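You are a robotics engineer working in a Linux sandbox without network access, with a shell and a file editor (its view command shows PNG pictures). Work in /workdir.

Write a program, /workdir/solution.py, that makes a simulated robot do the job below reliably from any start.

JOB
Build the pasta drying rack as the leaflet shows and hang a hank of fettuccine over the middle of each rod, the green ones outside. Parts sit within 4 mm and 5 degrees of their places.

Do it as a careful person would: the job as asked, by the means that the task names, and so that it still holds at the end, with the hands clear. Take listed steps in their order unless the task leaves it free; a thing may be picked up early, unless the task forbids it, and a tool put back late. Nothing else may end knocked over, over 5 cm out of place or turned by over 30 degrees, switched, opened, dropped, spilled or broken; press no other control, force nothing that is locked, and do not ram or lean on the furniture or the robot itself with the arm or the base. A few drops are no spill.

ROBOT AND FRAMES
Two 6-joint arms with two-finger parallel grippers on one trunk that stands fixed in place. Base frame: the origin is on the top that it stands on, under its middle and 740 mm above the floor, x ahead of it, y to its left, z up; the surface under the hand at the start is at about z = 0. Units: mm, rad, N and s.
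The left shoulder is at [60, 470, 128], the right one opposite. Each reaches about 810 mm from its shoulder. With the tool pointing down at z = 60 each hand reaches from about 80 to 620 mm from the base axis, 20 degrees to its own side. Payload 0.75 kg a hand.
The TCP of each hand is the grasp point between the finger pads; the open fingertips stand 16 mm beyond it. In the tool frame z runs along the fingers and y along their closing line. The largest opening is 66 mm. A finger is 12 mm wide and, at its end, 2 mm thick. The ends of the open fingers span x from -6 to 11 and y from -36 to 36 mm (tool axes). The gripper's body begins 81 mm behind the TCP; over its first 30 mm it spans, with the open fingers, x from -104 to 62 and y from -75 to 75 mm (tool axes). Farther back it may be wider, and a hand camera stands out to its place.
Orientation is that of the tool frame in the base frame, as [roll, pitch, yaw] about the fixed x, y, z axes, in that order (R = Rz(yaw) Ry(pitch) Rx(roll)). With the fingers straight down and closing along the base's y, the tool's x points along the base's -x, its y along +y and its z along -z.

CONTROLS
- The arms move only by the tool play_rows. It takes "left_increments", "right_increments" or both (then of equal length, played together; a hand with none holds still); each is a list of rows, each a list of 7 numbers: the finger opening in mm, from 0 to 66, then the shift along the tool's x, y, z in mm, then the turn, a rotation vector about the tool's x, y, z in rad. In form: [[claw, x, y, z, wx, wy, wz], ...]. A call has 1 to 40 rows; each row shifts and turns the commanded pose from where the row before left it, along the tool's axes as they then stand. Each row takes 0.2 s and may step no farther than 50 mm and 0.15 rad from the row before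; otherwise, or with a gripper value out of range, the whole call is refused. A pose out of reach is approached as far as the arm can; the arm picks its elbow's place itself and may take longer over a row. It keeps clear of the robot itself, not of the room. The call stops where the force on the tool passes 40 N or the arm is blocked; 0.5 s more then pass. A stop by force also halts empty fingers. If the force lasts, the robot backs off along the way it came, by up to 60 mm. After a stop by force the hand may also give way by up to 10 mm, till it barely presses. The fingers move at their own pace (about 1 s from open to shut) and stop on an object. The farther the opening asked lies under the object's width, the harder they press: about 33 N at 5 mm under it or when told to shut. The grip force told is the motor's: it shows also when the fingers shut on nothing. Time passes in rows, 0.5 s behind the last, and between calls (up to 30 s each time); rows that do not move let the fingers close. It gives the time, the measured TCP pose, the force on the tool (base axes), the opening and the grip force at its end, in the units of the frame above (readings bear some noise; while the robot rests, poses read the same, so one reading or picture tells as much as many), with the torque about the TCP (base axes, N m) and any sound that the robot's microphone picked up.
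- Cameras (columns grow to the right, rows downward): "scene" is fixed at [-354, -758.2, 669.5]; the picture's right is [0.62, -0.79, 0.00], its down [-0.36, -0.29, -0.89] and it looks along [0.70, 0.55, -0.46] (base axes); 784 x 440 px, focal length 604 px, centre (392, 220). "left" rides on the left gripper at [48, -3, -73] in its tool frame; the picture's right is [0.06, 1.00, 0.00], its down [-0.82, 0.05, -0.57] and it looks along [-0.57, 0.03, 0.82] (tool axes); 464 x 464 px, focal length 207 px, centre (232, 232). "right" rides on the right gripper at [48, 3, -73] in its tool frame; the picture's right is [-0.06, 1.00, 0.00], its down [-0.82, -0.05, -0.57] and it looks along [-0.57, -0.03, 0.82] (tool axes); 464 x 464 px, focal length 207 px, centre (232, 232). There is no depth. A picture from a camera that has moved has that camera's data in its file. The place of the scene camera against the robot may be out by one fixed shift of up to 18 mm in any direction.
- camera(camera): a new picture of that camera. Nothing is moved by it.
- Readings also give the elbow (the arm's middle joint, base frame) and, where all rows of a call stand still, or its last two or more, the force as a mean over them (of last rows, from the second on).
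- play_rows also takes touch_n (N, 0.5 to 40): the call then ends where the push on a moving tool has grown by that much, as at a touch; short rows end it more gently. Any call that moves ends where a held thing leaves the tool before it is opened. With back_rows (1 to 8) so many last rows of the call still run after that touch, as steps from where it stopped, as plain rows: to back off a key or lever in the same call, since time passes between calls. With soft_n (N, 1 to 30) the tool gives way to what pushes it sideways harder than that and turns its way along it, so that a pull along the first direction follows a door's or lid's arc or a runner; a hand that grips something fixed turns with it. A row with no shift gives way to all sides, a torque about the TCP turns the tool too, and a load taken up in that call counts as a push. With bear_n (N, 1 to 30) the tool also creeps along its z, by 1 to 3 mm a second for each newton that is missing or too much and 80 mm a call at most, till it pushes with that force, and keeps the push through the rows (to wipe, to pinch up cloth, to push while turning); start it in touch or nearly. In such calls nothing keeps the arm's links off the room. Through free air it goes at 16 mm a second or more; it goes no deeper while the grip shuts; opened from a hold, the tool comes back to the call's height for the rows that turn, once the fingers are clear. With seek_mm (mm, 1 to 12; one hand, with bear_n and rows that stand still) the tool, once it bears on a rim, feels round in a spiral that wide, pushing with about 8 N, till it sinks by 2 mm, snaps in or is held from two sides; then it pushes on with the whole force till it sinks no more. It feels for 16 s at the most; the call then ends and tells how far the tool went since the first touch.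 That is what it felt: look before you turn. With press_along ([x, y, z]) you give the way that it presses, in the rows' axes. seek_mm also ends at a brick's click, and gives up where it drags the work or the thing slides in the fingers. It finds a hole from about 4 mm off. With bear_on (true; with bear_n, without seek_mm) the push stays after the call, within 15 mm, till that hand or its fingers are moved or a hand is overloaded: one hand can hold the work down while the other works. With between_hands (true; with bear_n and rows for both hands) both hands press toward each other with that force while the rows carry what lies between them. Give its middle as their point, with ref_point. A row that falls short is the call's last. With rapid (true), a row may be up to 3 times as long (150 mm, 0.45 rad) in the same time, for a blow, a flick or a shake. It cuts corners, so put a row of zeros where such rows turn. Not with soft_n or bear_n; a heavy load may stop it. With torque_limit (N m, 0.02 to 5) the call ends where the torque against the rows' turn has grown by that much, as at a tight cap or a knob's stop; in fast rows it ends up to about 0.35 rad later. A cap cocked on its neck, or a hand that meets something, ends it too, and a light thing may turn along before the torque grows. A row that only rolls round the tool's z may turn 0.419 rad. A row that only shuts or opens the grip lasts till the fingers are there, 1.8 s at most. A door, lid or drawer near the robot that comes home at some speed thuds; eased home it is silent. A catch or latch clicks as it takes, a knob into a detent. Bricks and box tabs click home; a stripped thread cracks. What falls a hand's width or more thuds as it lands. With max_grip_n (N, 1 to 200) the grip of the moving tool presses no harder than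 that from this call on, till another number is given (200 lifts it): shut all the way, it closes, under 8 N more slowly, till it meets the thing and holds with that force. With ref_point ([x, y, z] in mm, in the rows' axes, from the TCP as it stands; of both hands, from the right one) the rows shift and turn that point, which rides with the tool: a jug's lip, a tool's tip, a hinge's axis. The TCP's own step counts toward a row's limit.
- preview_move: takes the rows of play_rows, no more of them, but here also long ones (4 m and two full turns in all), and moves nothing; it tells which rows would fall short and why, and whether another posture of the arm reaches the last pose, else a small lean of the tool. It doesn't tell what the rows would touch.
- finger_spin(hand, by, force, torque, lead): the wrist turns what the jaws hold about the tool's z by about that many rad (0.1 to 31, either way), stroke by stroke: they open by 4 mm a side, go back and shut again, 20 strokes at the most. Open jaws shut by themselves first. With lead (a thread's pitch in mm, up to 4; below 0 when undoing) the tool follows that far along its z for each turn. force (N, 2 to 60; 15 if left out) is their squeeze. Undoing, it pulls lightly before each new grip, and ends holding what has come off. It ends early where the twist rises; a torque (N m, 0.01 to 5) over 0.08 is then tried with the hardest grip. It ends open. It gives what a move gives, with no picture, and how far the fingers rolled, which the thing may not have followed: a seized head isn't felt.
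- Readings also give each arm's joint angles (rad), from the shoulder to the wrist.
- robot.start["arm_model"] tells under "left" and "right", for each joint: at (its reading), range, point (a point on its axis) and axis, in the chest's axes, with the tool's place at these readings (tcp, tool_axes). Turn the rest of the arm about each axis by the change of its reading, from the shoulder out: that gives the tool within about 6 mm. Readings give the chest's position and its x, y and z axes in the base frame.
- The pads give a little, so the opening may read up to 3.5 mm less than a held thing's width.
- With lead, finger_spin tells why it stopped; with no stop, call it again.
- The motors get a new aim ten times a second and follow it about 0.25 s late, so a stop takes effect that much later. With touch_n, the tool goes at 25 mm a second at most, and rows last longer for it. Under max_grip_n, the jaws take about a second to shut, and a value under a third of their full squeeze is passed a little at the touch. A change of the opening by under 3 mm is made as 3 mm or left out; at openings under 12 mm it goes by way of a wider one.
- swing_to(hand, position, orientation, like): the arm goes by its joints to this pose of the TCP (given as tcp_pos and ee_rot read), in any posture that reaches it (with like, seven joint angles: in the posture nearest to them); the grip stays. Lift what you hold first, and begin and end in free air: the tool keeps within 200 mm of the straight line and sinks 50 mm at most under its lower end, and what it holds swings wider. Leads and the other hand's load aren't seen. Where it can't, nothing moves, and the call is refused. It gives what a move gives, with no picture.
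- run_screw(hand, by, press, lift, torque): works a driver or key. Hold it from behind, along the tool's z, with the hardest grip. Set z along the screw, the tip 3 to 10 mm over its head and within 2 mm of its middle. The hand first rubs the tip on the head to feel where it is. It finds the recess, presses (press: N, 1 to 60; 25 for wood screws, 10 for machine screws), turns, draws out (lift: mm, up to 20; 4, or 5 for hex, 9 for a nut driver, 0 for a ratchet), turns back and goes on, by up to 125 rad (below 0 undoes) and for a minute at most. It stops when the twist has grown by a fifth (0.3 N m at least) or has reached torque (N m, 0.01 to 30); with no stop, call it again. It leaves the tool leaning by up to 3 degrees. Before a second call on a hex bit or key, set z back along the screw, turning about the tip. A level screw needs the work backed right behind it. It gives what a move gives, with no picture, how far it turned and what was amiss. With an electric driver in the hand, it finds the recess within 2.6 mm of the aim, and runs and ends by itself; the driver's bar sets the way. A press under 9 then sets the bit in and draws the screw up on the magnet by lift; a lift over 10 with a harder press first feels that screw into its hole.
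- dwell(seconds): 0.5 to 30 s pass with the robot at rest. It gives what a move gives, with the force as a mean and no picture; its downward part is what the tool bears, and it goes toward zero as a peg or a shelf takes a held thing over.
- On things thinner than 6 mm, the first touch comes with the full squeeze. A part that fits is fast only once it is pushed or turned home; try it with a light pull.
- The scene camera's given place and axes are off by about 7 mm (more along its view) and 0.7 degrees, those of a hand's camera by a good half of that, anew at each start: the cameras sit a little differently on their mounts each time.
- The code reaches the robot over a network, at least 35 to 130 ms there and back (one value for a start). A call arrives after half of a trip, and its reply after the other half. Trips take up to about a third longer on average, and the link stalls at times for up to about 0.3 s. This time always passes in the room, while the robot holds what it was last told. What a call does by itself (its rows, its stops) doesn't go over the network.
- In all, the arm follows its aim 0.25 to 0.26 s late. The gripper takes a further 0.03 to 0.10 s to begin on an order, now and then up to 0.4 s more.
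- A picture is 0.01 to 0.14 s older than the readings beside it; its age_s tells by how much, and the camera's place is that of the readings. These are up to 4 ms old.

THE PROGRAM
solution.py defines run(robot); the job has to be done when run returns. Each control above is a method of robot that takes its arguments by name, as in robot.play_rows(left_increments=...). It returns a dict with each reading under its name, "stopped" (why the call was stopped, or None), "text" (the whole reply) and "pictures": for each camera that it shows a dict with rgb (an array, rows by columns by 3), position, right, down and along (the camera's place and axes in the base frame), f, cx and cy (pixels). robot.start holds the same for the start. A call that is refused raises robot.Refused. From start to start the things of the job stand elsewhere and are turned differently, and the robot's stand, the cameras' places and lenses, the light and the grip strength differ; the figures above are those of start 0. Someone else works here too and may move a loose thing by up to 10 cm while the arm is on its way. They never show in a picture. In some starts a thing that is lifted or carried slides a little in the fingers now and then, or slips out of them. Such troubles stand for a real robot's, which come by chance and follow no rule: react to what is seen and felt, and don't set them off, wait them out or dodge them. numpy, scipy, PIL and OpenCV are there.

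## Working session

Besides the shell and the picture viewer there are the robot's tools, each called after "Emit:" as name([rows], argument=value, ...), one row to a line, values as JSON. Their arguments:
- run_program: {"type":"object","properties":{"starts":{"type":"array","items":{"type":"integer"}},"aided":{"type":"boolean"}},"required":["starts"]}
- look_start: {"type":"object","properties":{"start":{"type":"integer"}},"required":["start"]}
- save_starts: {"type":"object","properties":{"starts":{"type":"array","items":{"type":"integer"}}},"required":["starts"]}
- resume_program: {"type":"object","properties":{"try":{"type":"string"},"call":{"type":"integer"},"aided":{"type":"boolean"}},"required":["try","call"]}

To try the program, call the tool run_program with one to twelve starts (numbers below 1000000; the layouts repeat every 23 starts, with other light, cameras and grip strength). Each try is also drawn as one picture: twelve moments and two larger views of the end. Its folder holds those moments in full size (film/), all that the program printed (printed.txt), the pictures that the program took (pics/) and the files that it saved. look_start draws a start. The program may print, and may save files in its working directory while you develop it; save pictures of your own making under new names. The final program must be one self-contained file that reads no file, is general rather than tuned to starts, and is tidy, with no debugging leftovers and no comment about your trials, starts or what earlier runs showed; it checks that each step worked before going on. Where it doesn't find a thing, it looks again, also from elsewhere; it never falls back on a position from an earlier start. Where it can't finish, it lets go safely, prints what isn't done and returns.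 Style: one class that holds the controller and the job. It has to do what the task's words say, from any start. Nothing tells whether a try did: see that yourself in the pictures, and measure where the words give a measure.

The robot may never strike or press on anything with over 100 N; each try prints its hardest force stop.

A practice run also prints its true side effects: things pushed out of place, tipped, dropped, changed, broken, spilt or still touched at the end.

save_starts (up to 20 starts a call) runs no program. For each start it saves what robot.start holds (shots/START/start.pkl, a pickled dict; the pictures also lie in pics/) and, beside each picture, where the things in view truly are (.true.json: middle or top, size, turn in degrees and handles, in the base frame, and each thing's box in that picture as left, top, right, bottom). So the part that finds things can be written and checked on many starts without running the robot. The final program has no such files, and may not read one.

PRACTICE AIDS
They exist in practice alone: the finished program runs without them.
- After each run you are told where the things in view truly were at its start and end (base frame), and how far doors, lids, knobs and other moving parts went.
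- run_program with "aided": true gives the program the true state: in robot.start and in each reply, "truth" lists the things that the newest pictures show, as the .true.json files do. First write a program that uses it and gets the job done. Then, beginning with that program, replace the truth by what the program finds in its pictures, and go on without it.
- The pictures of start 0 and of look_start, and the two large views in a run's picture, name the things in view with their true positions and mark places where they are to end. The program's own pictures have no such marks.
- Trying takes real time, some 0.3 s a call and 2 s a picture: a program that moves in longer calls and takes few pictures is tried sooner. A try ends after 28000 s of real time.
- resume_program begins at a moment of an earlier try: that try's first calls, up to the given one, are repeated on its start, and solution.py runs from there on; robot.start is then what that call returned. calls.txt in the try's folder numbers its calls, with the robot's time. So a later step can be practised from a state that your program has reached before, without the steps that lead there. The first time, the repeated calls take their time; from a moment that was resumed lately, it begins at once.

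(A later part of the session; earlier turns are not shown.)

```bash
cd /workdir && cat src/d_core.py
```

```text
# ---------------------------------------------------------------- the job

class Trouble(Exception):
    """A step did not go as it should."""


class RackBuilder:
    """Holds the estimate of the scene, drives the arms and does the job."""

    OFFSET_SD = np.array([1.3, 0.8, 0.8, 2.7, 2.2, 3.5]) * DEG
    FLEX = np.array([0, 0, 0, 8, 8, 0]) / 1000
    FLEX_SD = np.array([0, 1.5, 3, 8, 8, 0]) / 1000
    SLACK_SD = np.array([0.002, 0.002, 0.002, 0.004, 0.003, 0.004])
    MOUNT_SD = np.array([3.5, 4, 5, 0.005, 0.005, 0.005])
    SAG = np.array([0, 2.2, 2.6, 9.7, 1.7, 0]) / 1000
    FRICTION = np.array([2.2, 3.8, 2.8, 2.2, 3.6, 2.6]) / 1000
    LOAD_FRICTION = np.array([0, 1.2, 1.2, 0, 0, 0]) / 1000
    REVERSAL = np.array([0.7, 2, 2.5, 3, 3, 3]) / 1000

    def __init__(self, robot):
        self.robot = robot
        self.random = np.random.default_rng(0)
        self.hands = [self.make_hand(name, robot.start) for name in ("left", "right")]
        self.read(robot.start)
        for hand in self.hands:
            hand.aim = hand.measured_at = hand.reading
            hand.command = hand.reading - 0.75 * self.SAG * gravity_torques(hand.shoulder, hand.reading)
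        self.clear_estimate()

    def make_hand(self, name, start):
        joints = start["arm_model"][name]
        sign = np.sign(joints["axis"][0][2])
        return Record(name=name, shoulder=np.add(start["chest position"], joints["point"][1]),
                      signs=np.array([sign, 1, 1, sign, 1, sign]), claw=66.0, load=None, grip=None, focus=0 * Z,
                      given_mount=inverse(self.reported_pose(name, start)) @ camera_pose(start["pictures"][name]),
                      way=np.zeros(6), rest=np.zeros(6))

    def other(self, hand):
        return self.hands[hand is self.hands[0]]

    # ------------------------------------------------------------ the estimate

    def clear_estimate(self):
        """Knows nothing of the scene. Till it is surveyed, the hands stay high and away from the back."""
        self.covariance = np.zeros((0, 0))
        for hand in self.hands:
            hand.errors, hand.mount = np.outer((0, 1, 0), self.FLEX), hand.given_mount
            hand.slot = self.add_states(np.diag(np.r_[self.OFFSET_SD, self.FLEX_SD, self.SLACK_SD, self.MOUNT_SD] ** 2))
        self.eyes = [Record(pose=np.eye(4), slot=self.add_states(np.zeros((6, 6)))) for _ in range(4)]
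        self.parts, self.steps, self.base, self.target = [], [], None, None
        self.floor, self.fences = 200.0, WALLS + [fence((520, 900), (-900, 900), 330)]

    def add_states(self, covariance):
        n = len(self.covariance)
        self.covariance = np.pad(self.covariance, (0, len(covariance)))
        self.covariance[n:, n:] = covariance
        return np.arange(n, len(self.covariance))

    def add_part(self, kind, T, covariance, ground=None):
        part = Record(kind=kind, shape=MODELS[kind], holder=None, seat=None, quality=None, lost=False, finder=None,
                      searches=0, failures=0, bad_grips=[], slot=self.add_states(np.zeros((6, 6))))
        self.parts.append(part)
        self.reset(part, T, covariance, ground=ground)
        return part

    def reset(self, part, T, covariance, holder=None, ground=None):
        """Starts a part's estimate anew at pose T, fixed to a hand, to another part or to the room."""
        if part.holder:
            part.holder.load = None
        if part.seat:
            part.seat.part = None
        if holder:
            holder.load = part
        part.holder, part.ground, part.seat, part.doubts, part.lift = holder, ground, None, 0, LIFT
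        part.pose = inverse(self.frame(part)) @ T
        self.transform(part.slot, np.zeros((6, 6)), covariance)

    def transform(self, slot, J, noise):
        """Maps the errors of six states by J and adds noise to them."""
        self.covariance[slot] = J @ self.covariance[slot]
        self.covariance[:, slot] = self.covariance[:, slot] @ J.T
        self.covariance[np.ix_(slot, slot)] += noise

    def loosen(self, part, covariance):
        self.transform(part.slot, np.eye(6), covariance)

    def jostle(self):
        """Allows for the rack having been nudged, and for its parts having shifted within their play."""
        self.loosen(self.base, spread(self.base.pose, 0.6, 0, 0, 0.15))
        for part in self.parts:
            if part.seat:
                fit, home = FITS[part.kind], part.seat.home
                pivot = adjoint(shift(fit.pivot))
                part.pose = home @ motion(0.85 * twist_between(home, part.pose))
                self.transform(part.slot, 0.85 * np.eye(6), 0.28 * pivot @ fit.slack @ pivot.T)

    @staticmethod
    def reported_pose(name, reply):
        return pose(Rotation.from_euler("xyz", reply[name + "_ee_rot"]).as_matrix(), reply[name + "_tcp_pos"])

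    def read(self, reply):
        """Takes from a reply the fingers' openings, and the joint angles that give the tools' poses."""
        for hand in self.hands:
            hand.width = reply[hand.name + "_gripper_width"]
            q = np.delete(reply[hand.name + "_joint angles"], 2) * hand.signs
            for _ in range(2):
                T = forward(hand.shoulder, q)
                q = q + np.linalg.solve(tool_twists(hand.shoulder, q), twist_between(T, self.reported_pose(hand.name, reply)))
            hand.reading = q

    @staticmethod
    def slack_kept(hand, q):
        """The share of each joint's slack, as last measured, that still holds in posture q."""
        return np.exp(-np.abs(q - hand.measured_at) / 0.3 - norm(q - hand.measured_at) / 0.8)

    def age_slack(self, hand):
        keep = 0.97 * self.slack_kept(hand, hand.reading)
        hand.errors[2] *= keep
        self.transform(hand.slot[12:18], np.diag(keep), np.diag((1 - keep ** 2) * self.SLACK_SD ** 2))
        hand.measured_at = hand.reading

    def joint_error(self, hand, q):
        return (hand.errors[0] + hand.errors[1] * gravity_torques(hand.shoulder, q)
                + hand.errors[2] * self.slack_kept(hand, q))

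    def joints(self, hand):
        return hand.reading + self.joint_error(hand, hand.reading)

    def tool(self, hand):
        return forward(hand.shoulder, self.joints(hand))

    def camera(self, hand):
        return self.tool(hand) @ hand.mount

    def frame(self, part):
        return self.tool(part.holder) if part.holder else self.where(part.ground) if part.ground else np.eye(4)

    def where(self, part):
        return self.frame(part) @ part.pose

    def tool_jacobian(self, hand):
        twists = joint_twists(hand.shoulder, self.joints(hand))
        J = np.zeros((6, len(self.covariance)))
        J[:, hand.slot[:18]] = np.hstack([twists, twists * gravity_torques(hand.shoulder, hand.reading), twists])
        return J

    def camera_jacobian(self, hand):
        J = self.tool_jacobian(hand)
        J[:, hand.slot[18:]] = adjoint(self.camera(hand))
        return J

    def part_jacobian(self, part):
        J = (self.tool_jacobian(part.holder) if part.holder else self.part_jacobian(part.ground) if part.ground
             else np.zeros((6, len(self.covariance))))
        J[:, part.slot] = adjoint(self.where(part))
        return J

    def sight_jacobian(self, hand, part):
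        """How the states move a part, in its own axes, against a hand's camera."""
        return adjoint(inverse(self.where(part))) @ (self.part_jacobian(part) - self.camera_jacobian(hand))

    def update(self, A, fit, floor):
        """Kalman update by an edge fit; A maps the states to the fitted twist."""
        damping = np.linalg.inv(np.eye(6) + fit.information @ floor)
        information, evidence = damping @ fit.information, damping @ fit.evidence
        PA = self.covariance @ A.T
        gain = PA @ np.linalg.inv(np.eye(6) + information @ A @ PA)
        step = gain @ evidence
        self.covariance -= gain @ information @ PA.T
        self.covariance = (self.covariance + self.covariance.T) / 2
        for hand in self.hands:
            hand.errors += step[hand.slot[:18]].reshape(3, 6)
            hand.mount = hand.mount @ motion(step[hand.slot[18:]])
        for thing in self.parts + self.eyes:
            thing.pose = thing.pose @ motion(step[thing.slot])

    def add_eye(self, hand):
        """Keeps a camera's present pose among the states, so that later pictures correct it too."""
        eye = Record(pose=self.camera(hand), slot=self.eyes.pop(0).slot)
        J = adjoint(inverse(eye.pose)) @ self.camera_jacobian(hand)
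        self.covariance[eye.slot] = J @ self.covariance
        self.covariance[:, eye.slot] = self.covariance @ J.T
        self.eyes.append(eye)
        return eye

    # ------------------------------------------------------------ looking

    def mask_robot(self, view, hand):
        """Marks in the view's depth image what the hand's own fingers and the other arm hide."""
        balls = moved(inverse(view.eye.pose), self.arm_balls(self.other(hand)))
        cells = np.stack(np.meshgrid(*[np.arange(1.5, n, 4) for n in view.size]), -1)
        rays = unit(np.dstack([(cells - view.centre) / view.f, np.ones(cells.shape[:2])])).astype(np.float32)
        along = rays @ balls[:, :3].T.astype(np.float32)
        inside = np.square(balls[:, 3] + 1) + np.square(along) - np.square(balls[:, :3]).sum(1)
        reach = np.where((inside > 0) & (along > 0), along - np.sqrt(np.abs(inside)), np.inf).min(-1)
        depth = cv2.erode((reach * rays[..., 2]).astype(np.float32), np.ones((2, 2)))
        view.depth = cv2.resize(depth, tuple(view.size.tolist()), interpolation=cv2.INTER_NEAREST)
        for hull in FINGER_HULLS:
            for side in (1, -1):
                points = apply(inverse(hand.mount), (hull + Y * hand.width / 2) * [1, side, 1])
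                outline = cv2.convexHull(np.rint(project(view, points)).astype(np.int32))
                cv2.fillConvexPoly(view.depth, outline, 0)
                cv2.polylines(view.depth, [outline], True, 0, 5)
        rail = project(view, apply(inverse(hand.mount), np.array([17.0, 0, -75])))
        view.depth[max(int(rail[1]) - 12, 380):] = 0

    def fit_fingers(self, view, hand):
        """Finds where the camera sits on the hand from the outline of the empty fingers."""
        ends = FINGER_EDGES + Y * hand.width / 2
        shape = model([box((0, 1), (0, 1), (0, 1))], [(e, [Z, -Z], False) for e in np.vstack([ends, ends * [1, -1, 1]])])
        M = inverse(hand.mount)
        A = np.zeros((6, len(self.covariance)))
        A[:, hand.slot[18:]] = -adjoint(hand.mount)
        fit = fit_edges(view, shape, M, A @ self.covariance @ A.T)
        if fit and fit.quality > 0.5:
            self.update(A, fit, np.diag([0.3, 0.1, 0.3, 0.003, 0.003, 0.003]) ** 2)

    def occluders(self, part, camera):
        back = inverse(camera)
        T = self.where(part)
        solids = []
        for thing in self.parts:
            if thing is not part and not thing.lost:
                U = self.where(thing)
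                sight, at = T[:3, 3] - camera[:3, 3], U[:3, 3] - camera[:3, 3]
                aside = at - sight * np.clip(at @ sight / (sight @ sight), 0, 1)
                if norm(aside) < thing.shape.radius + part.shape.radius:
                    solids.append((thing.shape.boxes, back @ U))
        return solids

    def leeway(self, part, far=False):
        """How a part may have moved unseen: slid down or turned in the fingers, slid along its rod,
        or been nudged where it lies."""
        if part.holder:
            J, down = adjoint(inverse(part.pose) @ shift(8 * Z)), np.r_[self.tool(part.holder)[2, :3] * [1, 0, 1], 0 * Z]
            slide = np.diag(np.square([2.5, 0.5, 2.5, 1.5 * DEG, (15 if far else 5) * DEG, DEG]))
            return J @ (slide + np.outer(down, down) * (13 if far else 4) ** 2) @ J.T
        if part.seat and part.kind.endswith("hank"):
            return np.diag(np.square([9, 2, 1, 2 * DEG, DEG, DEG]))
        if part.kind not in FITS:
            return spread(self.where(part), 5, 0, 0, 2)
        return spread(self.where(part), 4, 2, 2.5, 3)

    def measure(self, view, hand, part):
        """Fits one part to a view and, if the fit is good, updates the estimate by it. A part
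        that is held or fits poorly is fitted again as if it had moved."""
        camera, A = self.camera(hand), self.sight_jacobian(hand, part)
        M, doubt, others = inverse(camera) @ self.where(part), A @ self.covariance @ A.T, self.occluders(part, camera)
        vague = np.trace(doubt[:3, :3]) > 14 ** 2
        fit = None if vague and part.kind in FITS else fit_edges(view, part.shape, M, doubt, others)
        if fit is None or fit.count < (30 if vague else 12):
            return
        leeways = ([self.leeway(part), self.leeway(part, far=True)] if part.holder
                   else [self.leeway(part)] if fit.quality < 0.75 and fit.count >= 30 else [])
        for leeway in leeways:
            again = fit.quality < 0.9 and fit_edges(view, part.shape, M, doubt + leeway, others)
            if again and again.quality - 0.006 * again.surprise > max(fit.quality + (0.07 if part.holder else 0.14), 0.62):
                self.loosen(part, leeway)
                fit = again
        view.fits.append((part, fit))
        if fit.edges > 1:
            part.quality = np.average([fit.quality, 0.75], weights=[fit.count, 15])
            part.doubts = 0 if fit.quality > 0.7 else part.doubts + (fit.quality < 0.5 and fit.count >= 25)
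        if fit.quality >= 0.55:
            sight = apply(M, fit.points).mean(0) @ M[:3, :3]
            level, turn = MODEL_ERRORS.get(part.kind, (0.1, 0.001))
            floor = np.diag(np.repeat([level, turn], 3) ** 2)
            floor[:3, :3] += np.outer(sight, sight) * (0.05 if part.holder is hand else 0.25 / part.shape.girth) ** 2
            self.update(A, fit, floor)

    def look(self, hand, calibrate=False):
        """Takes a picture with a hand's camera and fits all known parts to it, sure ones first."""
        view = make_view(self.robot.camera(camera=hand.name)["pictures"][hand.name])
        for either in self.hands:
            self.age_slack(either)
        if calibrate:
            self.fit_fingers(view, hand)
        view.eye = self.add_eye(hand)
        self.mask_robot(view, hand)
        for part in self.parts:
            part.quality = None
            if part.holder:
                self.loosen(part, np.diag(np.repeat([0.1, 0.001], 3) ** 2))
        self.measure_all(view, hand, self.parts)
        return view

    def measure_all(self, view, hand, parts):
        """Till the base has tied the two arms' frames together, each hand measures only what it has found."""
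        for part in sorted(parts, key=lambda part: (part.doubts, part.kind != "base", -part.shape.radius)):
            known = self.steps or (part.ground or part).finder is hand
            if known and not part.lost and norm((self.where(part) - view.eye.pose)[:3, 3]) < 520:
                self.measure(view, hand, part)

    # ------------------------------------------------------------ clearance

    def arm_balls(self, hand):
        q = self.joints(hand)
        return np.vstack([link_balls(hand.shoulder, q), foot_balls(hand.shoulder),
                          moved(forward(hand.shoulder, q), gripper_balls(hand.width))])

    def solids(self, but=()):
        return self.fences + [(part.shape.boxes, self.where(part)) for part in self.parts
                              if not part.lost and all(part is not other for other in but)]

    def clearance_test(self, hand, opening, solids, carried=None, alone=False):
        """A function that gives the arm's least gap to the room in a posture."""
        own = gripper_balls(opening)
        if carried is not None:
            own = np.vstack([own, carried])
        robot = np.vstack([TRUNK_BALLS, foot_balls(self.other(hand).shoulder) if alone else self.arm_balls(self.other(hand))])
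        foot = foot_balls(hand.shoulder)

        def gap(q):
            tool = moved(forward(hand.shoulder, q), own)
            balls = np.vstack([tool, link_balls(hand.shoulder, q)])
            return min(gap_to_solids(balls, solids), (tool[:, 2] - tool[:, 3]).min() - self.floor,
                       gap_between(balls, robot) - 12, gap_between(tool, foot))
        return gap

    def clearance_now(self, hand):
        load = hand.load
        return self.clearance_test(hand, max(hand.claw, hand.width), self.solids(but=[load]),
                                   moved(load.pose, part_balls(load.shape)) if load else None)

    def route(self, hand, goal):
        """A collision-free way in joint space from where the arm is to the goal, or None."""
        start, gap = self.joints(hand), self.clearance_now(hand)
        reach = np.array([550, 550, 400, 200, 220, 120])
        ends = [(q, min(gap(q), 22) - 2) for q in (start, goal)]
        known = {}

        def free(a, b):
            key = a.tobytes() + b.tobytes()
            if key not in known:
                path = np.linspace(a, b, int(norm((b - a) * reach) / 18) + 2)
                order = np.argsort(np.arange(len(path)) * 0.618 % 1)
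                known[key] = all(gap(q) > min([20] + [g + 0.12 * norm((q - end) * reach) for end, g in ends])
                                 for q in path[order])
            return known[key]

        def raised(q, by):
            straight_up = solve(hand.shoulder, shift(400 * by * Z) @ forward(hand.shoulder, q))
            return [q] if not by else [up for up in (straight_up, q - by * np.eye(6)[1]) if up is not None]

        lifts = (0, 0.1, 0.2, 0.35, 0.5, 0.7)
        for a, b in sorted(((a, b) for a in lifts for b in lifts), key=sum):
            for first in raised(start, a):
                for last in raised(goal, b):
                    if free(start, first) and free(last, goal) and free(first, last):
                        return [first, last, goal]
        for _ in range(300):
            first, last = (np.clip(q + self.random.normal(size=6) * 0.3 - 0.3 * np.eye(6)[1], JOINT_LOW, JOINT_HIGH)
                           for q in (start, goal))
            if free(start, first) and free(last, goal) and free(first, last):
                return [first, last, goal]
        return None

    # ------------------------------------------------------------ moving

    def play(self, hand, commands, **options):
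        """Sends joint commands, one a row, as the tool's steps between them."""
        for i in range(0, len(commands), 40):
            poses = [forward(hand.shoulder, q) for q in [hand.command, *commands[i:i + 40]]]
            rows = [[float(hand.claw), *twist_between(A, B).tolist()] for A, B in zip(poses, poses[1:])]
            reply = self.robot.play_rows(**{hand.name + "_increments": rows}, **options)
            hand.command = np.array(commands[i:i + 40][-1])
            self.read(reply)
            if reply["stopped"] or "out of reach" in reply["text"]:
                hand.command = hand.aim = hand.reading
                raise Trouble(f"the {hand.name} arm was stopped: {reply['stopped'] or 'out of reach'}")
            if hand.load and not hand.claw and not self.grips(hand):
                raise Trouble(f"the {hand.load.kind} has left the {hand.name} hand")

    @staticmethod
    def grips(hand):
        return -5 < hand.width - hand.grip.width < 4

    def lead(self, hand, q):
        """How far the command must be ahead of the joints, against their sag and friction."""
        torque = gravity_torques(hand.shoulder, q)
        return (self.FRICTION + self.LOAD_FRICTION * np.abs(torque)) * hand.way - self.SAG * torque

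    def follow(self, hand, path, pace, free=True):
        """Moves through true joint angles at `pace` mm a row. What the arm falls short by in
        free air is added to the next commands."""
        corners, way_length = [hand.command], norm(path[-1] - self.joints(hand))
        for q in path:
            wanted = q - self.joint_error(hand, q)
            hand.rest = hand.rest * np.exp(-norm(wanted + hand.rest - hand.aim) / 0.7)
            hand.way = np.clip(hand.way + (wanted + hand.rest - hand.aim) / self.REVERSAL, -1, 1)
            hand.aim = wanted + hand.rest
            corners.append(hand.aim + self.lead(hand, wanted))
        fine = np.vstack([np.linspace(a, b, int(np.abs(b - a).max() / 0.03) + 2) for a, b in zip(corners, corners[1:])])
        poses = [forward(hand.shoulder, q) for q in fine]
        steps = [twist_between(A, B) for A, B in zip(poses, poses[1:])]
        length = np.r_[0, np.cumsum([max(norm(s[:3]), 300 * norm(s[3:]), 200 * np.abs(dq).max(), 1e-9)
                                     for s, dq in zip(steps, np.diff(fine, axis=0))])]
        rows = int(length[-1] / pace) + 1
        strides = np.r_[0.35, 0.7, np.ones(rows - 1), 0.6, 0.3] if rows > 2 else np.ones(rows)
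        marks = np.cumsum(strides) / strides.sum() * length[-1]
        self.play(hand, np.array([np.interp(marks, length, column) for column in fine.T]).T)
        if free:
            tip = shift(apply(hand.load.pose, hand.focus) if hand.load else 0 * Z)
            twists = adjoint(inverse(tip)) @ tool_twists(hand.shoulder, wanted)
            miss = np.clip(twists @ (wanted - hand.reading), *np.outer((-1, 1), np.repeat([6, 0.02], 3)))
            hand.rest = hand.rest + np.linalg.solve(twists, miss * np.repeat([0.45 if way_length > 0.15 else 0.75, 0.2], 3))

    def travel(self, hand, goal):
        """Moves to a posture by a clear way; tells whether there is one."""
        path = self.route(hand, goal)
        if path:
            self.follow(hand, path, 30 if hand.load else 40)
        return bool(path)

    def glide(self, hand, T, pace=14.0, free=True):
        """Moves the tool in a straight line to pose T."""
        start = self.tool(hand)
        twist = twist_between(start, T)
        count = int(norm(twist[:3]) / 15) + 1
        path = [solve(hand.shoulder, start @ motion(twist * (i + 1) / count), 0.04) for i in range(count)]
        if path[-1] is None:
            raise Trouble(f"the {hand.name} arm cannot reach its aim")
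        self.follow(hand, [q for q in path if q is not None], pace, free)

    def settle(self, hand, T, tolerance, tries=4):
        """Glides to T and corrects until the tool is within the tolerance."""
        for _ in range(tries):
            self.glide(hand, T)
            miss = twist_between(T, self.tool(hand))
            if norm(miss[:3]) < tolerance and norm(miss[3:]) < DEG:
                break

    def set_fingers(self, hand, opening, **options):
        hand.claw = opening
        self.play(hand, [hand.command], **options)

    def withdraw(self, hand, height):
        """Takes a hand out of the work as far as the way is clear: an empty one backwards,
        and then straight up to that height."""
        gap, T, path = self.clearance_now(hand), self.tool(hand), []
        least = min(gap(self.joints(hand)), 4) - 2
        for step, count in ((-10 * T[:3, 2], 0 if hand.load or least >= 2 else 4), (10 * Z, 30)):
            for _ in range(count):
                q = solve(hand.shoulder, shift(step) @ T)
                if q is None or gap(q) < least or T[2, 3] > height:
                    break
                T = shift(step) @ T
                path.append(q)
        if path:
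            self.follow(hand, path, 16)

    # ------------------------------------------------------------ the two arms

    @staticmethod
    def swept_balls(hand, postures, opening=66.0):
        return np.vstack([np.vstack([link_balls(hand.shoulder, q), moved(forward(hand.shoulder, q), gripper_balls(opening))])
                          for q in postures])

    def park(self, hand):
        q = np.array([-0.25 * np.sign(hand.shoulder[1]), -0.55, 1.75, 0, 1.5, 0])
        if norm(self.joints(hand) - q) > 0.15 and not self.travel(hand, q):
            raise Trouble(f"the {hand.name} arm cannot get out of the way")

    def make_way(self, hand, postures):
        """Parks the other arm if it stands near any of this arm's coming postures."""
        if gap_between(self.swept_balls(hand, postures), self.arm_balls(self.other(hand))) < 25:
            self.park(self.other(hand))

    def go(self, hand, q):
        """Travels to a posture, with the other arm parked first if it bars the way."""
        self.make_way(hand, [q])
        if not self.travel(hand, q):
            self.park(self.other(hand))
            if not self.travel(hand, q):
                raise Trouble(f"there is no clear way for the {hand.name} arm")
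```

```bash
cd /workdir && cat src/e_find.py src/f_plan.py
```

```text
    # ------------------------------------------------------------ finding things

    def overlook(self, hand, point, reach, views, beside=0 * Z):
        """Looks down on a point from about that far, from a side unlike those of the earlier
        views and at right angles to the direction `beside`, and adds the new view to them."""
        options = []
        for azimuth, lean, far in product(np.arange(0, 360, 15) * DEG, (5, 15, 25, 40), (1, 1.2, max(1.3, 280 / reach))):
            T = pose(rot_z(azimuth) @ rot_y((180 - lean) * DEG), point) @ shift(-reach * far * Z)
            q = solve(hand.shoulder, T)
            if q is not None:
                side = unit((T @ hand.mount)[:3, 3] - point)
                alike = sum(np.exp(-(norm(side - unit(view.eye.pose[:3, 3] - point)) / 0.4) ** 2) for view in views)
                cost = strain(q) + abs(lean - 15) / 40 + 2 * far + 2 * alike - 2 * norm(np.cross(side, beside)[2])
                options.append((cost + 0.2 * self.random.random(), q))
        self.park(self.other(hand))
        hand.claw = 66.0
        gap = self.clearance_now(hand)
        clear = (q for _, q in sorted(options, key=lambda option: option[0]) if gap(q) > 22)
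        if not any(self.travel(hand, q) for q in islice(clear, 4)):
            raise Trouble(f"the {hand.name} camera cannot get a view")
        views.append(self.look(hand, calibrate=True))

    def sight(self, hand, part, T, view):
        """Takes in that the hand's last view shows a part at what the estimate takes for pose T."""
        information = np.diag(np.repeat([5, 1.6 * DEG], 3) ** -2.0)
        fit = Record(information=information, evidence=information @ twist_between(self.where(part), T))
        self.update(self.sight_jacobian(hand, part), fit, np.zeros((6, 6)))
        part.lost, part.finder = False, hand
        self.measure_all(view, hand, [part])

    def add_level_part(self, kind, T):
        """Adds a thing that stands on the table, somewhere about pose T."""
        turn, height = OUTLINES[kind].rests[0]
        T = level_pose([*T[:2, 3], height], T[:3, 0] * [1, 1, 0]) @ pose(turn)
        return self.add_part(kind, T, spread(T, 60, 0.4, 0.1, 15))

    def ground_at(self, T):
        """The base or tray that a part at pose T lies on, if any."""
        for part in self.parts:
            if part.kind in ("base", *KITS) and not part.lost:
                if (np.abs(apply(inverse(part.pose), T[:3, 3])[:2]) < OUTLINES[part.kind].half[:2]).all():
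                    return part
        return None

    def recognise(self, part, views, reach):
        """Searches the views for a part, and starts its estimate anew where it is found."""
        last = self.where(part)
        part.lost = True
        known = [(other.shape.boxes, self.where(other)) for other in self.parts if not other.lost and other.ground is not part]
        found = search(part.kind, views, known, last, reach, self.random)
        if not found.sure:
            return False
        T = min((found.pose @ twin for twin in twins(part.kind)), key=lambda U: norm(twist_between(last, U)[3:]))
        part.lost, part.doubts = False, 0
        if norm(T[:3, 3] - last[:3, 3]) < 4 and turn_between(part.kind, last, T) < 4 * DEG:
            return True
        if part.kind not in FITS:
            T = level_pose([*T[:2, 3], last[2, 3]], T[:3, 0] * [1, 1, 0]) @ pose(OUTLINES[part.kind].rests[0][0])
            self.reset(part, T, spread(T, 5, 0.4, 0.1, 2))
        elif part.seat and norm(T[:3, 3] - self.seat_pose(part.seat)[:3, 3]) < 8:
            self.loosen(part, self.leeway(part))
        else:
            T = level_pose(T[:3, 3], T[:3, 0]) if part.kind == "rod" else T
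            self.reset(part, T, spread(T, 3, 3, 3, 3), ground=self.ground_at(T))
        return True

    def find(self, part):
        """Looks for a lost part round its last place from several sides, farther each time,
        and checks what it finds from nearer by."""
        place = self.where(part)[:3, 3]
        hands = sorted((hand for hand in self.hands if not hand.load), key=lambda hand: norm(hand.shoulder - place))
        hand, views = hands[-(part.searches == 2)], []
        part.searches += 1
        height = 2 * max(height for _, height in OUTLINES[part.kind].rests) if part.kind in FITS else 200
        for either in self.hands:
            self.withdraw(either, height + 50)
        self.floor = height
        for _ in range(3):
            self.overlook(hand, place * [1, 1, part.seat is not None], 290, views)
        if self.recognise(part, views, 60 + 70 * part.searches) and part.kind in FITS:
            for _ in range(2):
                self.overlook(hand, self.where(part)[:3, 3], 170, views)
            self.recognise(part, views[-3:], 15)
        self.floor = 0.0
        if part.lost:
            raise Trouble(f"a {part.kind} is not to be seen")
        self.measure_all(views[-1], hand, [part])
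        part.searches = 0

    def survey_tray(self, hand, missing):
        """Finds the tray on a hand's side, and which of its parts lie in their places; so many may be missing."""
        place, views = np.array([330, 0.6 * hand.shoulder[1], 0]), []
        kinds = [kind for kind in KITS if all(part.kind != kind for part in self.parts)]
        for _ in range(6):
            self.overlook(hand, place, 300, views)
            found = max((search_tray(kind, views[-1], place, self.random) for kind in kinds), key=lambda fit: fit.merit + fit.kit)
            if found.merit > SURE:
                aimed, place = place, found.pose[:3, 3] * [1, 1, 0]
                if found.kit > 0.75 and norm(place - aimed) < 50:
                    break
        else:
            raise Trouble(f"no tray is to be seen on the {hand.name}")
        tray, views = self.add_level_part(found.kind, found.pose), views[-1:]
        self.sight(hand, tray, found.pose, views[0])
        kit = [self.add_part(kind, tray.pose @ shift(at), spread(tray.pose, 1.5, 0.5, 0.7, 1), tray) for kind, at in KITS[tray.kind]]
        self.measure_all(views[0], hand, kit)
        for _ in range(3):
            self.overlook(hand, tray.pose[:3, 3], 290, views)
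        if sum(not self.recognise(part, views[1:], 0) for part in kit) > missing or not self.recognise(tray, views[1:], 0):
            raise Trouble(f"the pictures of the {tray.kind} do not agree")
        return tray, views[1:]

    def survey_base(self, hand, place):
        """Finds the base with one hand's camera; the second hand thereby learns the first one's frame."""
        views = []
        if self.base:
            self.base.lost = True
        for count in range(1, 8):
            self.overlook(hand, place, 290, views)
            if count >= 3:
                known = [(part.shape.boxes, self.where(part)) for part in self.parts if not part.lost]
                found = search("base", views[-3:], known, self.base.pose if self.base else shift(place), 200, self.random)
                if found.merit > SURE:
                    self.base = self.base or self.add_level_part("base", found.pose)
                    T = max((found.pose @ twin for twin in twins("base")), key=lambda U: U[:3, 0] @ self.base.pose[:3, 0])
                    return self.sight(hand, self.base, T, views[-1])
        raise Trouble("the base is not to be seen")

    def survey(self, missing):
        """Finds the trays with their parts, the leaflet and the base."""
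        self.clear_estimate()
        for hand in self.hands:
            self.look(hand, calibrate=True)
        fences, places = list(WALLS), []
        for hand in self.hands:
            tray, views = self.survey_tray(hand, missing)
            places.append(tray.pose[:3, 3])
            fences.append(fence((150, 900), tray.pose[1, 3] + np.sign(hand.shoulder[1]) * np.array([240, 900]), 100))
            if tray.kind == "pasta tray":
                leaflet = self.add_level_part("leaflet", pose(rot_z(-np.pi / 2), places[-1] + 250 * X))
                if self.recognise(leaflet, views, 200):
                    self.loosen(leaflet, spread(leaflet.pose, 20, 0, 0, 3))
                    self.sight(hand, leaflet, leaflet.pose, views[-1])
                else:
                    leaflet.searches = np.inf
                    fences += self.fences
        for hand in self.hands[::-1]:
            self.survey_base(hand, self.base.pose[:3, 3] if self.base else np.mean(places, axis=0))
        self.floor, self.fences = 0.0, fences
        self.lay_out_seats()

    # ------------------------------------------------------------ planning

    def lay_out_seats(self):
        """The leaflet's steps, each a list of seats: the places of its parts on the base."""
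        def seat(kind, at, *supports):
            return Record(kind=kind, home=shift(at), supports=supports, part=None, redone=0)

        ground = Record(part=self.base)
        posts = [seat("post", (x, 0, 89), ground) for x in (-POST_X, POST_X)]
        bars = [seat("bar", (post.home[0, 3], 0, 170.5), post) for post in posts]
        rods = [seat("rod", (0, y, 177), *bars) for y in NOTCH_Y]
        self.steps = [posts, bars, rods] + [[seat(kind, (0, rod.home[1, 3], 131), rod) for rod in pair]
                                            for kind, pair in (("yellow hank", rods[1:3]), ("green hank", rods[::3]))]

    def seat_pose(self, seat):
        """Where the part of a seat belongs, given where the parts under it are."""
        home = self.base.pose @ seat.home
        if seat.kind == "post" or any(support.part is None for support in seat.supports):
            return home
        under = [self.where(support.part) for support in seat.supports]
        if seat.kind == "bar":
            return pose(home[:3, :3], apply(under[0], 81.5 * Z))
        if seat.kind == "rod":
            a, b = (apply(T, np.array([0, seat.home[1, 3], 6.7])) for T in under)
            T = level_pose((a + b) / 2, b - a)
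        else:
            T = level_pose(under[0][:3, 3], under[0][:3, 0]) @ shift(-HANK_ARCH * Z)
        return T @ shift(X * apply(inverse(T), home[:3, 3])[0] / 2)

    def choices(self, kind):
        return [(hand, grip) for hand in self.hands for grip in GRASPS[kind]]

    @staticmethod
    def stance(hand, grip, T, raised, solids, cost=0.0, **more):
        """A way to hold a part at pose T: the postures there, backed off and raised. None if out of reach."""
        tool, postures = T @ grip.tool, []
        for U in (tool, tool @ shift(-BACK_OFF * Z), raised @ grip.tool):
            postures.append(solve(hand.shoulder, U))
            if postures[-1] is None or np.abs(postures[-1] - postures[0]).max() > 0.9:
                return None
        return Record(hand=hand, grip=grip, pose=T, postures=postures, solids=solids, crowding=None,
                      cost=cost + grip.cost / 2 + 2 * max(map(strain, postures)), **more)

    def crowding(self, stance):
        """A cost for how near a stance comes to other things."""
        if stance.crowding is None:
            there, back, up = stance.postures
            opened, shut = (self.clearance_test(stance.hand, width, stance.solids, alone=True)
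                            for width in (stance.grip.opening, stance.grip.width))
            gap = opened(there)
            if gap > stance.grip.least:
                gap = min(gap, opened(0.6 * there + 0.4 * back), opened(back) - 3, shut((there + up) / 2), shut(up) - 3)
            stance.crowding = 4 * max(1 - gap / 12, 0) ** 2 if gap > stance.grip.least else np.inf
        return stance.crowding

    def picks(self, parts):
        found = []
        for part in parts:
            T, solids = self.where(part), self.solids(but=[part])
            for hand, grip in self.choices(part.kind):
                cost = part.failures + 3 * sum(hand is h and grip is g for h, g in part.bad_grips)
                found.append(self.stance(hand, grip, T, shift(part.lift * Z) @ T, solids, cost, part=part))
        return list(filter(None, found))

    def places(self, choices, seat, solids):
        goal, fit, found = self.seat_pose(seat), FITS[seat.kind], []
        for twin, swing in product(twins(seat.kind), fit.swings):
            raised, cost = over(seat.kind, goal, fit.rise, swing) @ twin, np.abs(swing) @ [1.5, 12]
            ends = {drop: over(seat.kind, goal, drop, swing) @ twin for drop in {grip.drop for _, grip in choices}}
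            found += [self.stance(hand, grip, ends[grip.drop], raised, solids, cost, seat=seat, twin=twin, swing=swing)
                      for hand, grip in choices]
        return list(filter(None, found))

    def cheapest(self, picks, places):
        """The cheapest pair of a pick and a place that have the same hand and grip, or None."""
        by_choice, best = {}, None
        for place in places:
            by_choice.setdefault((place.hand.name, id(place.grip)), []).append(place)
        pairs = [Record(pick=pick, place=place, cost=pick.cost + place.cost + 0.3 * (1 - place.pose[2, :3] @ pick.pose[2, :3]))
                 for pick in picks for place in by_choice.get((pick.hand.name, id(pick.grip)), ())]
        for pair in sorted(pairs, key=lambda pair: pair.cost):
            if best and pair.cost >= best.cost:
                break
            for end in (pair.pick, pair.place):
                pair.cost += self.crowding(end) if np.isfinite(pair.cost) else 0
            if pair.cost < (best.cost if best else np.inf):
                best = pair
        return best

    def free_spots(self, kind, solids):
        """Random poses in which a part would rest clear of all else, on the table, the base or a tray."""
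        balls = part_balls(MODELS[kind])
        for _ in range(2500):
            rests = OUTLINES[kind].rests
            turn, height = rests[self.random.integers(len(rests))]
            T = pose(rot_z(self.random.uniform(0, 2 * np.pi)) @ turn, [*self.random.uniform((130, -520), (500, 420)), height])
            ground = self.ground_at(T)
            T[2, 3] += (24 if ground is self.base else 4) if ground else 0
            there = moved(shift(7 * Z) @ T, balls)
            if gap_to_solids(there, solids) > 5 and gap_between(there, TRUNK_BALLS) > 30:
                if not ground or (np.abs(apply(inverse(ground.pose), there[:, :3])[:, :2]) < OUTLINES[ground.kind].half[:2]).all():
                    yield T

    def detour(self, picks, seat, solids):
        """The first leg of a way to a seat on which the part is set down and taken anew, or None."""
        def usable(stances):
            sorts = {}
            for s in sorted(stances, key=lambda s: s.cost):
                alike = sorts.setdefault((s.hand.name, s.grip.width, s.grip.depth), [])
                if len(alike) < 12 and np.isfinite(self.crowding(s)):
                    alike.append(s)
            return sum(sorts.values(), [])

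        def choices_of(stances):
            return list({(s.hand.name, id(s.grip)): (s.hand, s.grip) for s in stances}.values())

        def stances_at(T, rise, others):
            return [s for hand, grip in choices_of(others) if (s := self.stance(hand, grip, T, shift(rise * Z) @ T, solids, seat=None))]

        picks, places = usable(picks), usable(self.places(self.choices(seat.kind), seat, solids))
        others = [other for step in self.steps for other in step
                  if other.kind == seat.kind and other.part is None and other is not seat]
        stops = [(self.seat_pose(other), other) for other in others] + [(T, None) for T in self.free_spots(seat.kind, solids)]
        found = []
        for T, other in stops if picks and places else ():
            first = self.cheapest(picks, self.places(choices_of(picks), other, solids) if other else stances_at(T, LIFT, picks))
            second = first and self.cheapest(stances_at(T, FITS[seat.kind].rise if other else LIFT, places), places)
            if second:
                first.cost += second.cost + 2 * (other is None and T[2, 3] > 50)
                found.append(first)
                if len(found) == 12:
                    break
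        return min(found, key=lambda pair: pair.cost, default=None)

    def candidates(self, kind):
        """The loose parts of a kind, and the solids that stay; a part that lies on the rack goes first."""
        loose = [part for part in self.parts if part.kind == kind and not (part.seat or part.lost)]
        loose = [part for part in loose if part.ground is self.base][:1] or loose
        if not loose:
            for part in self.parts:
                if part.kind == kind:
                    part.searches %= 4
            raise Trouble(f"there is no {kind} left to take")
        return loose, self.solids(but=loose if len(loose) == 1 else ())

    def choose_seat(self, seats):
        """Of a step's open seats, the one that would get hardest to fill after the others,
        or else the one that keeps the rack best in balance."""
        if len(seats) == 1:
            return seats[0]
        kind = seats[0].kind
        parts, solids = self.candidates(kind)
        picks = [self.picks([part]) for part in parts]
        moment = sum(seat.home[1, 3] for step in self.steps for seat in step if seat.part)

        def costs(seat, more):
            places = self.places(self.choices(kind), seat, solids + more)
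            return [plan.cost if (plan := self.cheapest(stances, places)) else 30 for stances in picks]

        def urgency(seat):
            others = [(MODELS[kind].boxes, self.seat_pose(other)) for other in seats if other is not seat]
            now = min(costs(seat, []))
            return np.mean(costs(seat, others)) - now + 30 * (now == 30) - abs(moment + seat.home[1, 3]) / 40

        return max(seats, key=urgency)

    def viewpoint(self, hand, targets, busy, beside):
        """A posture from which the hand's camera sees the target points, clear of the `busy`
        balls, and if it can at right angles to the direction `beside`."""
        middle, options, solids = np.mean(targets, axis=0), [], self.solids()
        for azimuth in np.arange(0, 360, 20) * DEG:
            aligned = abs(unit(beside[:2]) @ [np.cos(azimuth), np.sin(azimuth)])
            for lean, roll, reach in product((30, 45, 60, 75), range(4), (90, 130, 190, 270)):
                R = rot_z(azimuth) @ rot_y((180 - lean) * DEG) @ rot_z(roll * np.pi / 2)
                T = pose(R, middle) @ shift((-0.1 * reach, 0, -reach))
                q = solve(hand.shoulder, T)
                if q is not None:
                    cost = strain(q) + reach / 90 + abs(lean - 55) / 60 + 1.2 * aligned ** 2
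                    options.append((cost + 0.15 * norm(q - hand.reading), q, T))
        gap = self.clearance_test(hand, 66, solids, alone=True)
        for _, q, T in sorted(options, key=lambda option: option[0])[:400]:
            eye = (T @ hand.mount)[:3, 3]
            sight = np.vstack([beads(eye, target + 0.15 * (eye - target), 3) for target in targets])
            if (gap_between(self.swept_balls(hand, [q]), busy) > 30 and gap_between(sight, busy) > 3 and gap(q) > 25
                    and gap_to_solids(sight, solids) > 0):
                return q
        return None
```

```bash
cd /workdir && cat src/g_job.py
```

```text
    # ------------------------------------------------------------ picking up

    @staticmethod
    def confirm(part, least):
        """Makes sure that the last picture showed a part where it was expected."""
        if part.quality is not None and part.quality < least - 0.08 * part.failures:
            part.lost = True
            part.failures += 1
            raise Trouble(f"the {part.kind} is not where it was")

    def pick(self, stance):
        hand, part, grip, lift = stance.hand, stance.part, stance.grip, stance.part.lift
        part.bad_grips.append((hand, grip))
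        self.make_way(hand, stance.postures)
        hand.claw, hand.grip = grip.opening, grip
        self.go(hand, stance.postures[1])
        self.look(hand)
        self.confirm(part, 0.5)
        self.glide(hand, self.where(part) @ grip.tool @ shift(-22 * Z))
        self.look(hand)
        self.confirm(part, 0.5)
        self.settle(hand, self.where(part) @ grip.tool, 1.5)
        self.set_fingers(hand, 0.0, max_grip_n=FITS[part.kind].grip)
        if not self.grips(hand):
            part.lost = True
            raise Trouble(f"the fingers have missed the {part.kind}")
        T = self.where(part)
        self.reset(part, T, spread(T, 1.2, 0.8, 2, 2), hand)
        self.glide(hand, shift(lift * Z) @ self.tool(hand), 12)
        part.bad_grips.pop()
        self.look(hand)

    def fetch(self, seat):
        """Picks up a part for a seat, in a grip that suits the seat or else a stop on the way."""
        parts, solids = self.candidates(seat.kind)
        picks = self.picks(parts)
        plan = self.cheapest(picks, self.places(self.choices(seat.kind), seat, solids)) or self.detour(picks, seat, solids)
        if plan is None:
            for part in parts:
                part.lost = True
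            raise Trouble(f"no grip takes a {seat.kind} to its place")
        self.pick(plan.pick)

    # ------------------------------------------------------------ putting in place

    def aim(self, place, height):
        """The pose of a part on its way into its seat."""
        return over(place.seat.kind, self.seat_pose(place.seat), height, place.swing)

    def carry(self, hand, T, pace=14.0, free=True, points=None):
        """Glides with the load to pose T; gives how far its tips, or other points that matter more,
        are then from there, in the axes of T."""
        points = FITS[hand.load.kind].tips if points is None else points
        hand.focus = points.mean(0)
        self.glide(hand, T @ inverse(hand.load.pose), pace, free)
        return apply(inverse(T) @ self.where(hand.load), points) - points

    def look_both(self, hand, watched):
        self.look(hand)
        if watched:
            self.look(self.other(hand))

    def bring(self, place):
        """Carries the part over its seat."""
        self.make_way(place.hand, place.postures)
        self.go(place.hand, place.postures[2])
        self.look(place.hand)
        for support in place.seat.supports:
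            self.confirm(support.part, 0.6)

    def watch(self, place):
        """Turns the other hand's camera on a seat, for a hank across its rod; tells whether it has a view."""
        hand, other, fit, T = place.hand, self.other(place.hand), FITS[place.seat.kind], self.seat_pose(place.seat)
        if place.seat.kind.endswith("hank"):
            beside = T[:3, 0] * (1 if T[:3, 0] @ self.tool(hand)[:3, 2] > 0 else -1)
            targets = apply(T, np.array([60 * Z])) + 50 * beside
        else:
            mouth = apply(T, fit.tips) + fit.depth * Z
            targets, beside = np.vstack([mouth + 4 * Z, mouth + 30 * Z]), self.camera(hand)[:3, 3] - mouth[0]
        q = self.viewpoint(other, targets, self.swept_balls(hand, place.postures, place.grip.opening), beside)
        other.claw = 66.0
        if q is None or not self.travel(other, q):
            return False
        self.look(other)
        return True

    def hover(self, place, T, watched):
        self.carry(place.hand, T)
        self.look_both(place.hand, watched)
        for support in place.seat.supports:
            self.confirm(support.part, 0.5)

    def enter_straight(self, place, watched, attempt):
        """Lines the part up just over its seat and lowers it; tells whether it has entered."""
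        hand, fit = place.hand, FITS[place.seat.kind]
        aside = shift(self.random.normal(size=3) * [1, 1, 0] * fit.play * (attempt > 2))
        self.hover(place, self.aim(place, fit.depth + 12), watched)
        for height in (6, 4, 3, 2.5, 2):
            miss = self.carry(hand, aside @ self.aim(place, fit.depth + height))
            if norm(miss[:, :2], axis=1).max() < fit.play and height < 5:
                break
        return self.carry(hand, aside @ self.aim(place, fit.depth - 7), 6, free=False)[:, 2].max() < 3.3

    def enter_tilted(self, place, watched, attempt):
        """A post fits too tightly to be aimed in. So it is tilted, set down with its low corner inside
        the hole, slid into the hole's corner and stood upright. Tells whether it has entered."""
        hand, fit = place.hand, FITS["post"]

        def tilted(way, angle, aside, height):
            foot = self.aim(place, fit.depth + height) @ shift(fit.tips[0] + aside * way)
            return foot @ motion(np.r_[0 * Z, np.cross(Z, way) * angle * DEG]) @ shift(-fit.tips[0])

        def effort(way):
            q = solve(hand.shoulder, tilted(way, 7, 0, 10) @ inverse(hand.load.pose))
            return np.inf if q is None else strain(q) + 0.3 * attempt * self.random.random()

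        way = min((rot_z(turn * DEG)[:, 0] for turn in (45, 135, 225, 315)), key=effort)
        self.hover(place, tilted(way, 7, -3.5, 12), watched)
        for height in (7, 6, 5):
            if norm(self.carry(hand, tilted(way, 7, -3.5, height))[0, :2]) < 1.2:
                break
        for step in ((7, -3.5, -3), (7, 5, -4), (3, 4, -7)):
            self.carry(hand, tilted(way, *step), 6, free=False)
        return self.carry(hand, tilted(way, 0, 1.5, -9), 6, free=False)[0, 2] < 4.5

    def off_middle(self, place):
        """How far along its rod, or along the rack, a held part is from its aim."""
        pivot = apply(self.where(place.hand.load), FITS[place.seat.kind].pivot)
        return abs(apply(inverse(self.seat_pose(place.seat)), pivot)[0])

    def centre(self, place, heights, tolerance):
        """Corrects a loose-fitting part's place along the rack, once at each height at the most."""
        for height in heights:
            self.carry(place.hand, self.aim(place, height), points=FITS[place.seat.kind].pivot[None])
            if self.off_middle(place) < tolerance:
                break

    def ease_home(self, place, start, watched):
        """Lowers a part that has entered its seat, centring a loose-fitting one by sight;
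        tells whether it has come all the way."""
        hand, fit = place.hand, FITS[place.seat.kind]
        end, loose = place.grip.drop + fit.end, fit.play > 1
        for height in np.linspace(start, end + 4, int(start / 30) + 2)[1:]:
            self.carry(hand, self.aim(place, height), free=False)
        if loose:
            self.look_both(hand, watched)
            self.centre(place, end + np.array([3.5, 3, 2.5, 2]), 0.6)
        self.carry(hand, self.aim(place, end), 8, free=False)
        self.jostle()
        self.look_both(hand, watched)
        above = apply(self.where(hand.load), fit.tips) - apply(self.aim(place, max(end, 0)), fit.tips)
        if above[:, 2].max() >= 3:
            return False
        if loose and self.off_middle(place) > 1.2:
            self.centre(place, [end + 0.5] * 4, 0.8)
        return True

    def lower(self, place):
        """Lowers the part into its seat; where it lands beside the opening, it is lifted and lined up again.
        The other camera helps, with a rod only at the second try; tells whether it has."""
        fit, watched = FITS[place.seat.kind], False
        enter = self.enter_tilted if place.seat.kind == "post" else self.enter_straight
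        for attempt in range(6):
            if attempt == (place.seat.kind == "rod"):
                watched = self.watch(place)
            if enter(place, watched, attempt) and self.ease_home(place, fit.depth - 7, watched):
                return watched
            self.jostle()
        raise Trouble(f"the {place.seat.kind} does not go into its place")

    def release(self, hand, T, ground):
        """Opens the hand, takes the part to rest at pose T, and backs off."""
        part = hand.load
        self.set_fingers(hand, hand.grip.opening)
        self.reset(part, T, spread(T, 2, 2, 1.5, 2), ground=ground)
        self.glide(hand, self.tool(hand) @ shift(-BACK_OFF * Z))

    def leave_seated(self, hand, seat, watched):
        part = hand.load
        self.release(hand, self.seat_pose(seat), self.base)
        part.lift = FITS[part.kind].rise
        if seat is self.target:
            part.seat, seat.part = seat, part
        self.jostle()
        self.look_both(hand, watched)
        self.confirm(part, 0.5)

    def insert(self, place):
        part = place.hand.load
        part.pose = part.pose @ inverse(place.twin)
        self.transform(part.slot, adjoint(place.twin), 0)
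        self.bring(place)
        self.leave_seated(place.hand, place.seat, self.lower(place))

    def adjust(self, seat):
        """Grips a hank, or the rod under one, that is off the middle and slides it there, if a hand can reach it."""
        seat.part.lift = 4
        stance = min(self.picks([seat.part]), key=lambda stance: stance.cost + self.crowding(stance), default=None)
        if stance and np.isfinite(stance.crowding):
            self.target = seat
            self.pick(stance)
            stance.seat, stance.swing = seat, np.zeros(2)
            watched = self.watch(stance)
            self.ease_home(stance, 6, watched)
            self.leave_seated(stance.hand, seat, watched)

    def set_down(self, place):
        hand = place.hand
        self.make_way(hand, place.postures)
        self.go(hand, place.postures[2])
        self.look(hand)
        for height in (12, 4, -2):
            self.carry(hand, shift(height * Z) @ place.pose, 10, free=height > 0)
        self.release(hand, place.pose, self.ground_at(place.pose))
        self.look(hand)

    def as_held(self, hand):
        """The stance in which a hand really holds its load."""
        grip = Record(**{**vars(hand.grip), "tool": inverse(hand.load.pose), "least": -1.5})
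        return Record(hand=hand, grip=grip, pose=self.where(hand.load), cost=0, crowding=0)

    def deliver(self, hand, seat):
        """Takes a hand's load to its seat, or to a stop if the grip does not suit the seat."""
        held, solids = self.as_held(hand), self.solids(but=[hand.load])
        plan = self.cheapest([held], self.places([(hand, held.grip)], seat, solids)) or self.detour([held], seat, solids)
        if plan is None:
            self.put_aside(hand)
        elif plan.place.seat:
            self.insert(plan.place)
        else:
            self.set_down(plan.place)

    def put_aside(self, hand):
        """Sets a hand's load down on any free spot."""
        held, solids = self.as_held(hand), self.solids(but=[hand.load])
        stances = (self.stance(hand, held.grip, T, shift(LIFT * Z) @ T, solids) for T in self.free_spots(hand.load.kind, solids))
        plan = self.cheapest([held], list(islice(filter(None, stances), 40)))
        if plan is None:
            raise Trouble(f"there is no place to set the {hand.load.kind} down")
        self.set_down(plan.place)

    # ------------------------------------------------------------ checking and going on

    def error_of(self, seat):
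        """How far a part is from its place, as seen from the base and from the parts under it; a degree counts as 0.65 mm."""
        goal, home, T = self.seat_pose(seat), self.base.pose @ seat.home, self.where(seat.part)
        error = apply(inverse(goal), T[:3, 3])
        if FITS[seat.kind].play > 1:
            error[0] = abs(error[0]) + abs(apply(inverse(goal), home[:3, 3])[0])
        return max(norm(error), 0.65 * turn_between(seat.kind, goal, T) / DEG)

    def bears_part(self, seat):
        return any(other.part and support is seat for step in self.steps for other in step for support in other.supports)

    def sits_well(self, seat):
        return self.error_of(seat) < (3.1 if self.bears_part(seat) else 2.6)

    def inspect(self, hand, seats):
        """Looks at seated parts from two sides, and has one that sits badly put right; tells whether there was one."""
        views = []
        for _ in range(2):
            self.overlook(hand, np.mean([self.seat_pose(seat)[:3, 3] for seat in seats], axis=0), 170, views, self.base.pose[:3, 0])
        for seat in seats:
            if not self.sits_well(seat) and seat.redone < 3:
                seat.redone += 1
                if seat.kind.endswith("hank") or self.bears_part(seat):
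                    self.adjust(seat)
                else:
                    seat.part.seat = seat.part = None
                return True
        return False

    def open_seats(self):
        """The seats that are left in the first step that isn't done."""
        return next(filter(None, ([seat for seat in step if seat.part is None] for step in self.steps)), [])

    def advance(self):
        """Does the next thing that the job needs; tells whether it is complete."""
        loaded = next((hand for hand in self.hands if hand.load), None)
        for part in self.parts:
            part.lost = part.lost or (part.doubts > 2 and not part.holder and part.kind != "leaflet")
        lost = [part for part in self.parts if part.lost and part.searches < 4 and (not loaded or part is self.base or part.seat)]
        seats = self.open_seats()
        if lost:
            self.find(max(lost, key=lambda part: part.shape.girth))
        elif loaded and not any(seat is self.target for seat in seats):
            self.put_aside(loaded)
        elif loaded:
            self.deliver(loaded, self.target)
            if self.target.part and not self.sits_well(self.target):
                self.inspect(loaded, [self.target])
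        elif seats:
            if not any(seat is self.target for seat in seats):
                self.target = self.choose_seat(seats)
            self.fetch(self.target)
        else:
            nearest = min(self.hands, key=lambda hand: norm(hand.shoulder - self.base.pose[:3, 3]))
            return not self.inspect(nearest, sum(self.steps[2:], []))
        return False

    def recover(self):
        """After trouble: finds out what the hands still hold, and takes them out of the work."""
        self.floor = 0.0
        for hand in self.hands:
            part = hand.load
            if part:
                self.read(self.robot.dwell(seconds=1.0))
                if not self.grips(hand):
                    self.reset(part, self.where(part), self.leeway(part))
                    part.lost = True
            if not hand.load and not hand.claw:
                self.set_fingers(hand, hand.grip.opening)
            self.withdraw(hand, self.tool(hand)[2, 3] + 40)
        self.jostle()

    def attempt(self, action, *arguments):
        """Runs a step and gives its result, or prints why it failed and gives None."""
        try:
            return action(*arguments) or False
        except (Trouble, self.robot.Refused) as trouble:
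            print(f"Trouble: {trouble}")
            return None

    def work(self):
        """Works through the steps for as long as there is headway."""
        most, idle = 0, 0
        while idle < 30:
            complete = self.attempt(self.advance)
            if complete:
                return
            if complete is None:
                self.attempt(self.recover)
            filled = sum(seat.part is not None for step in self.steps for seat in step)
            most, idle = max(most, filled), 0 if filled > most else idle + 1

    def run(self):
        if any(self.attempt(self.survey, missing) is not None for missing in (2, 2, 3, 3)):
            self.work()
        for hand in self.hands:
            if hand.load:
                self.attempt(self.put_aside, hand)
        for hand in self.hands:
            self.attempt(self.park, hand)
        left = [f"a {seat.kind} is {'not quite in its place' if seat.part else 'not placed'}"
                for step in self.steps for seat in step if not (seat.part and self.error_of(seat) < 4)]
        if not self.steps:
            print("Not done: the parts were not found, and nothing has been built.")
        else:
            print("Not done: " + "; ".join(left) + "." if left else "The rack is built and the pasta hangs on it.")
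```

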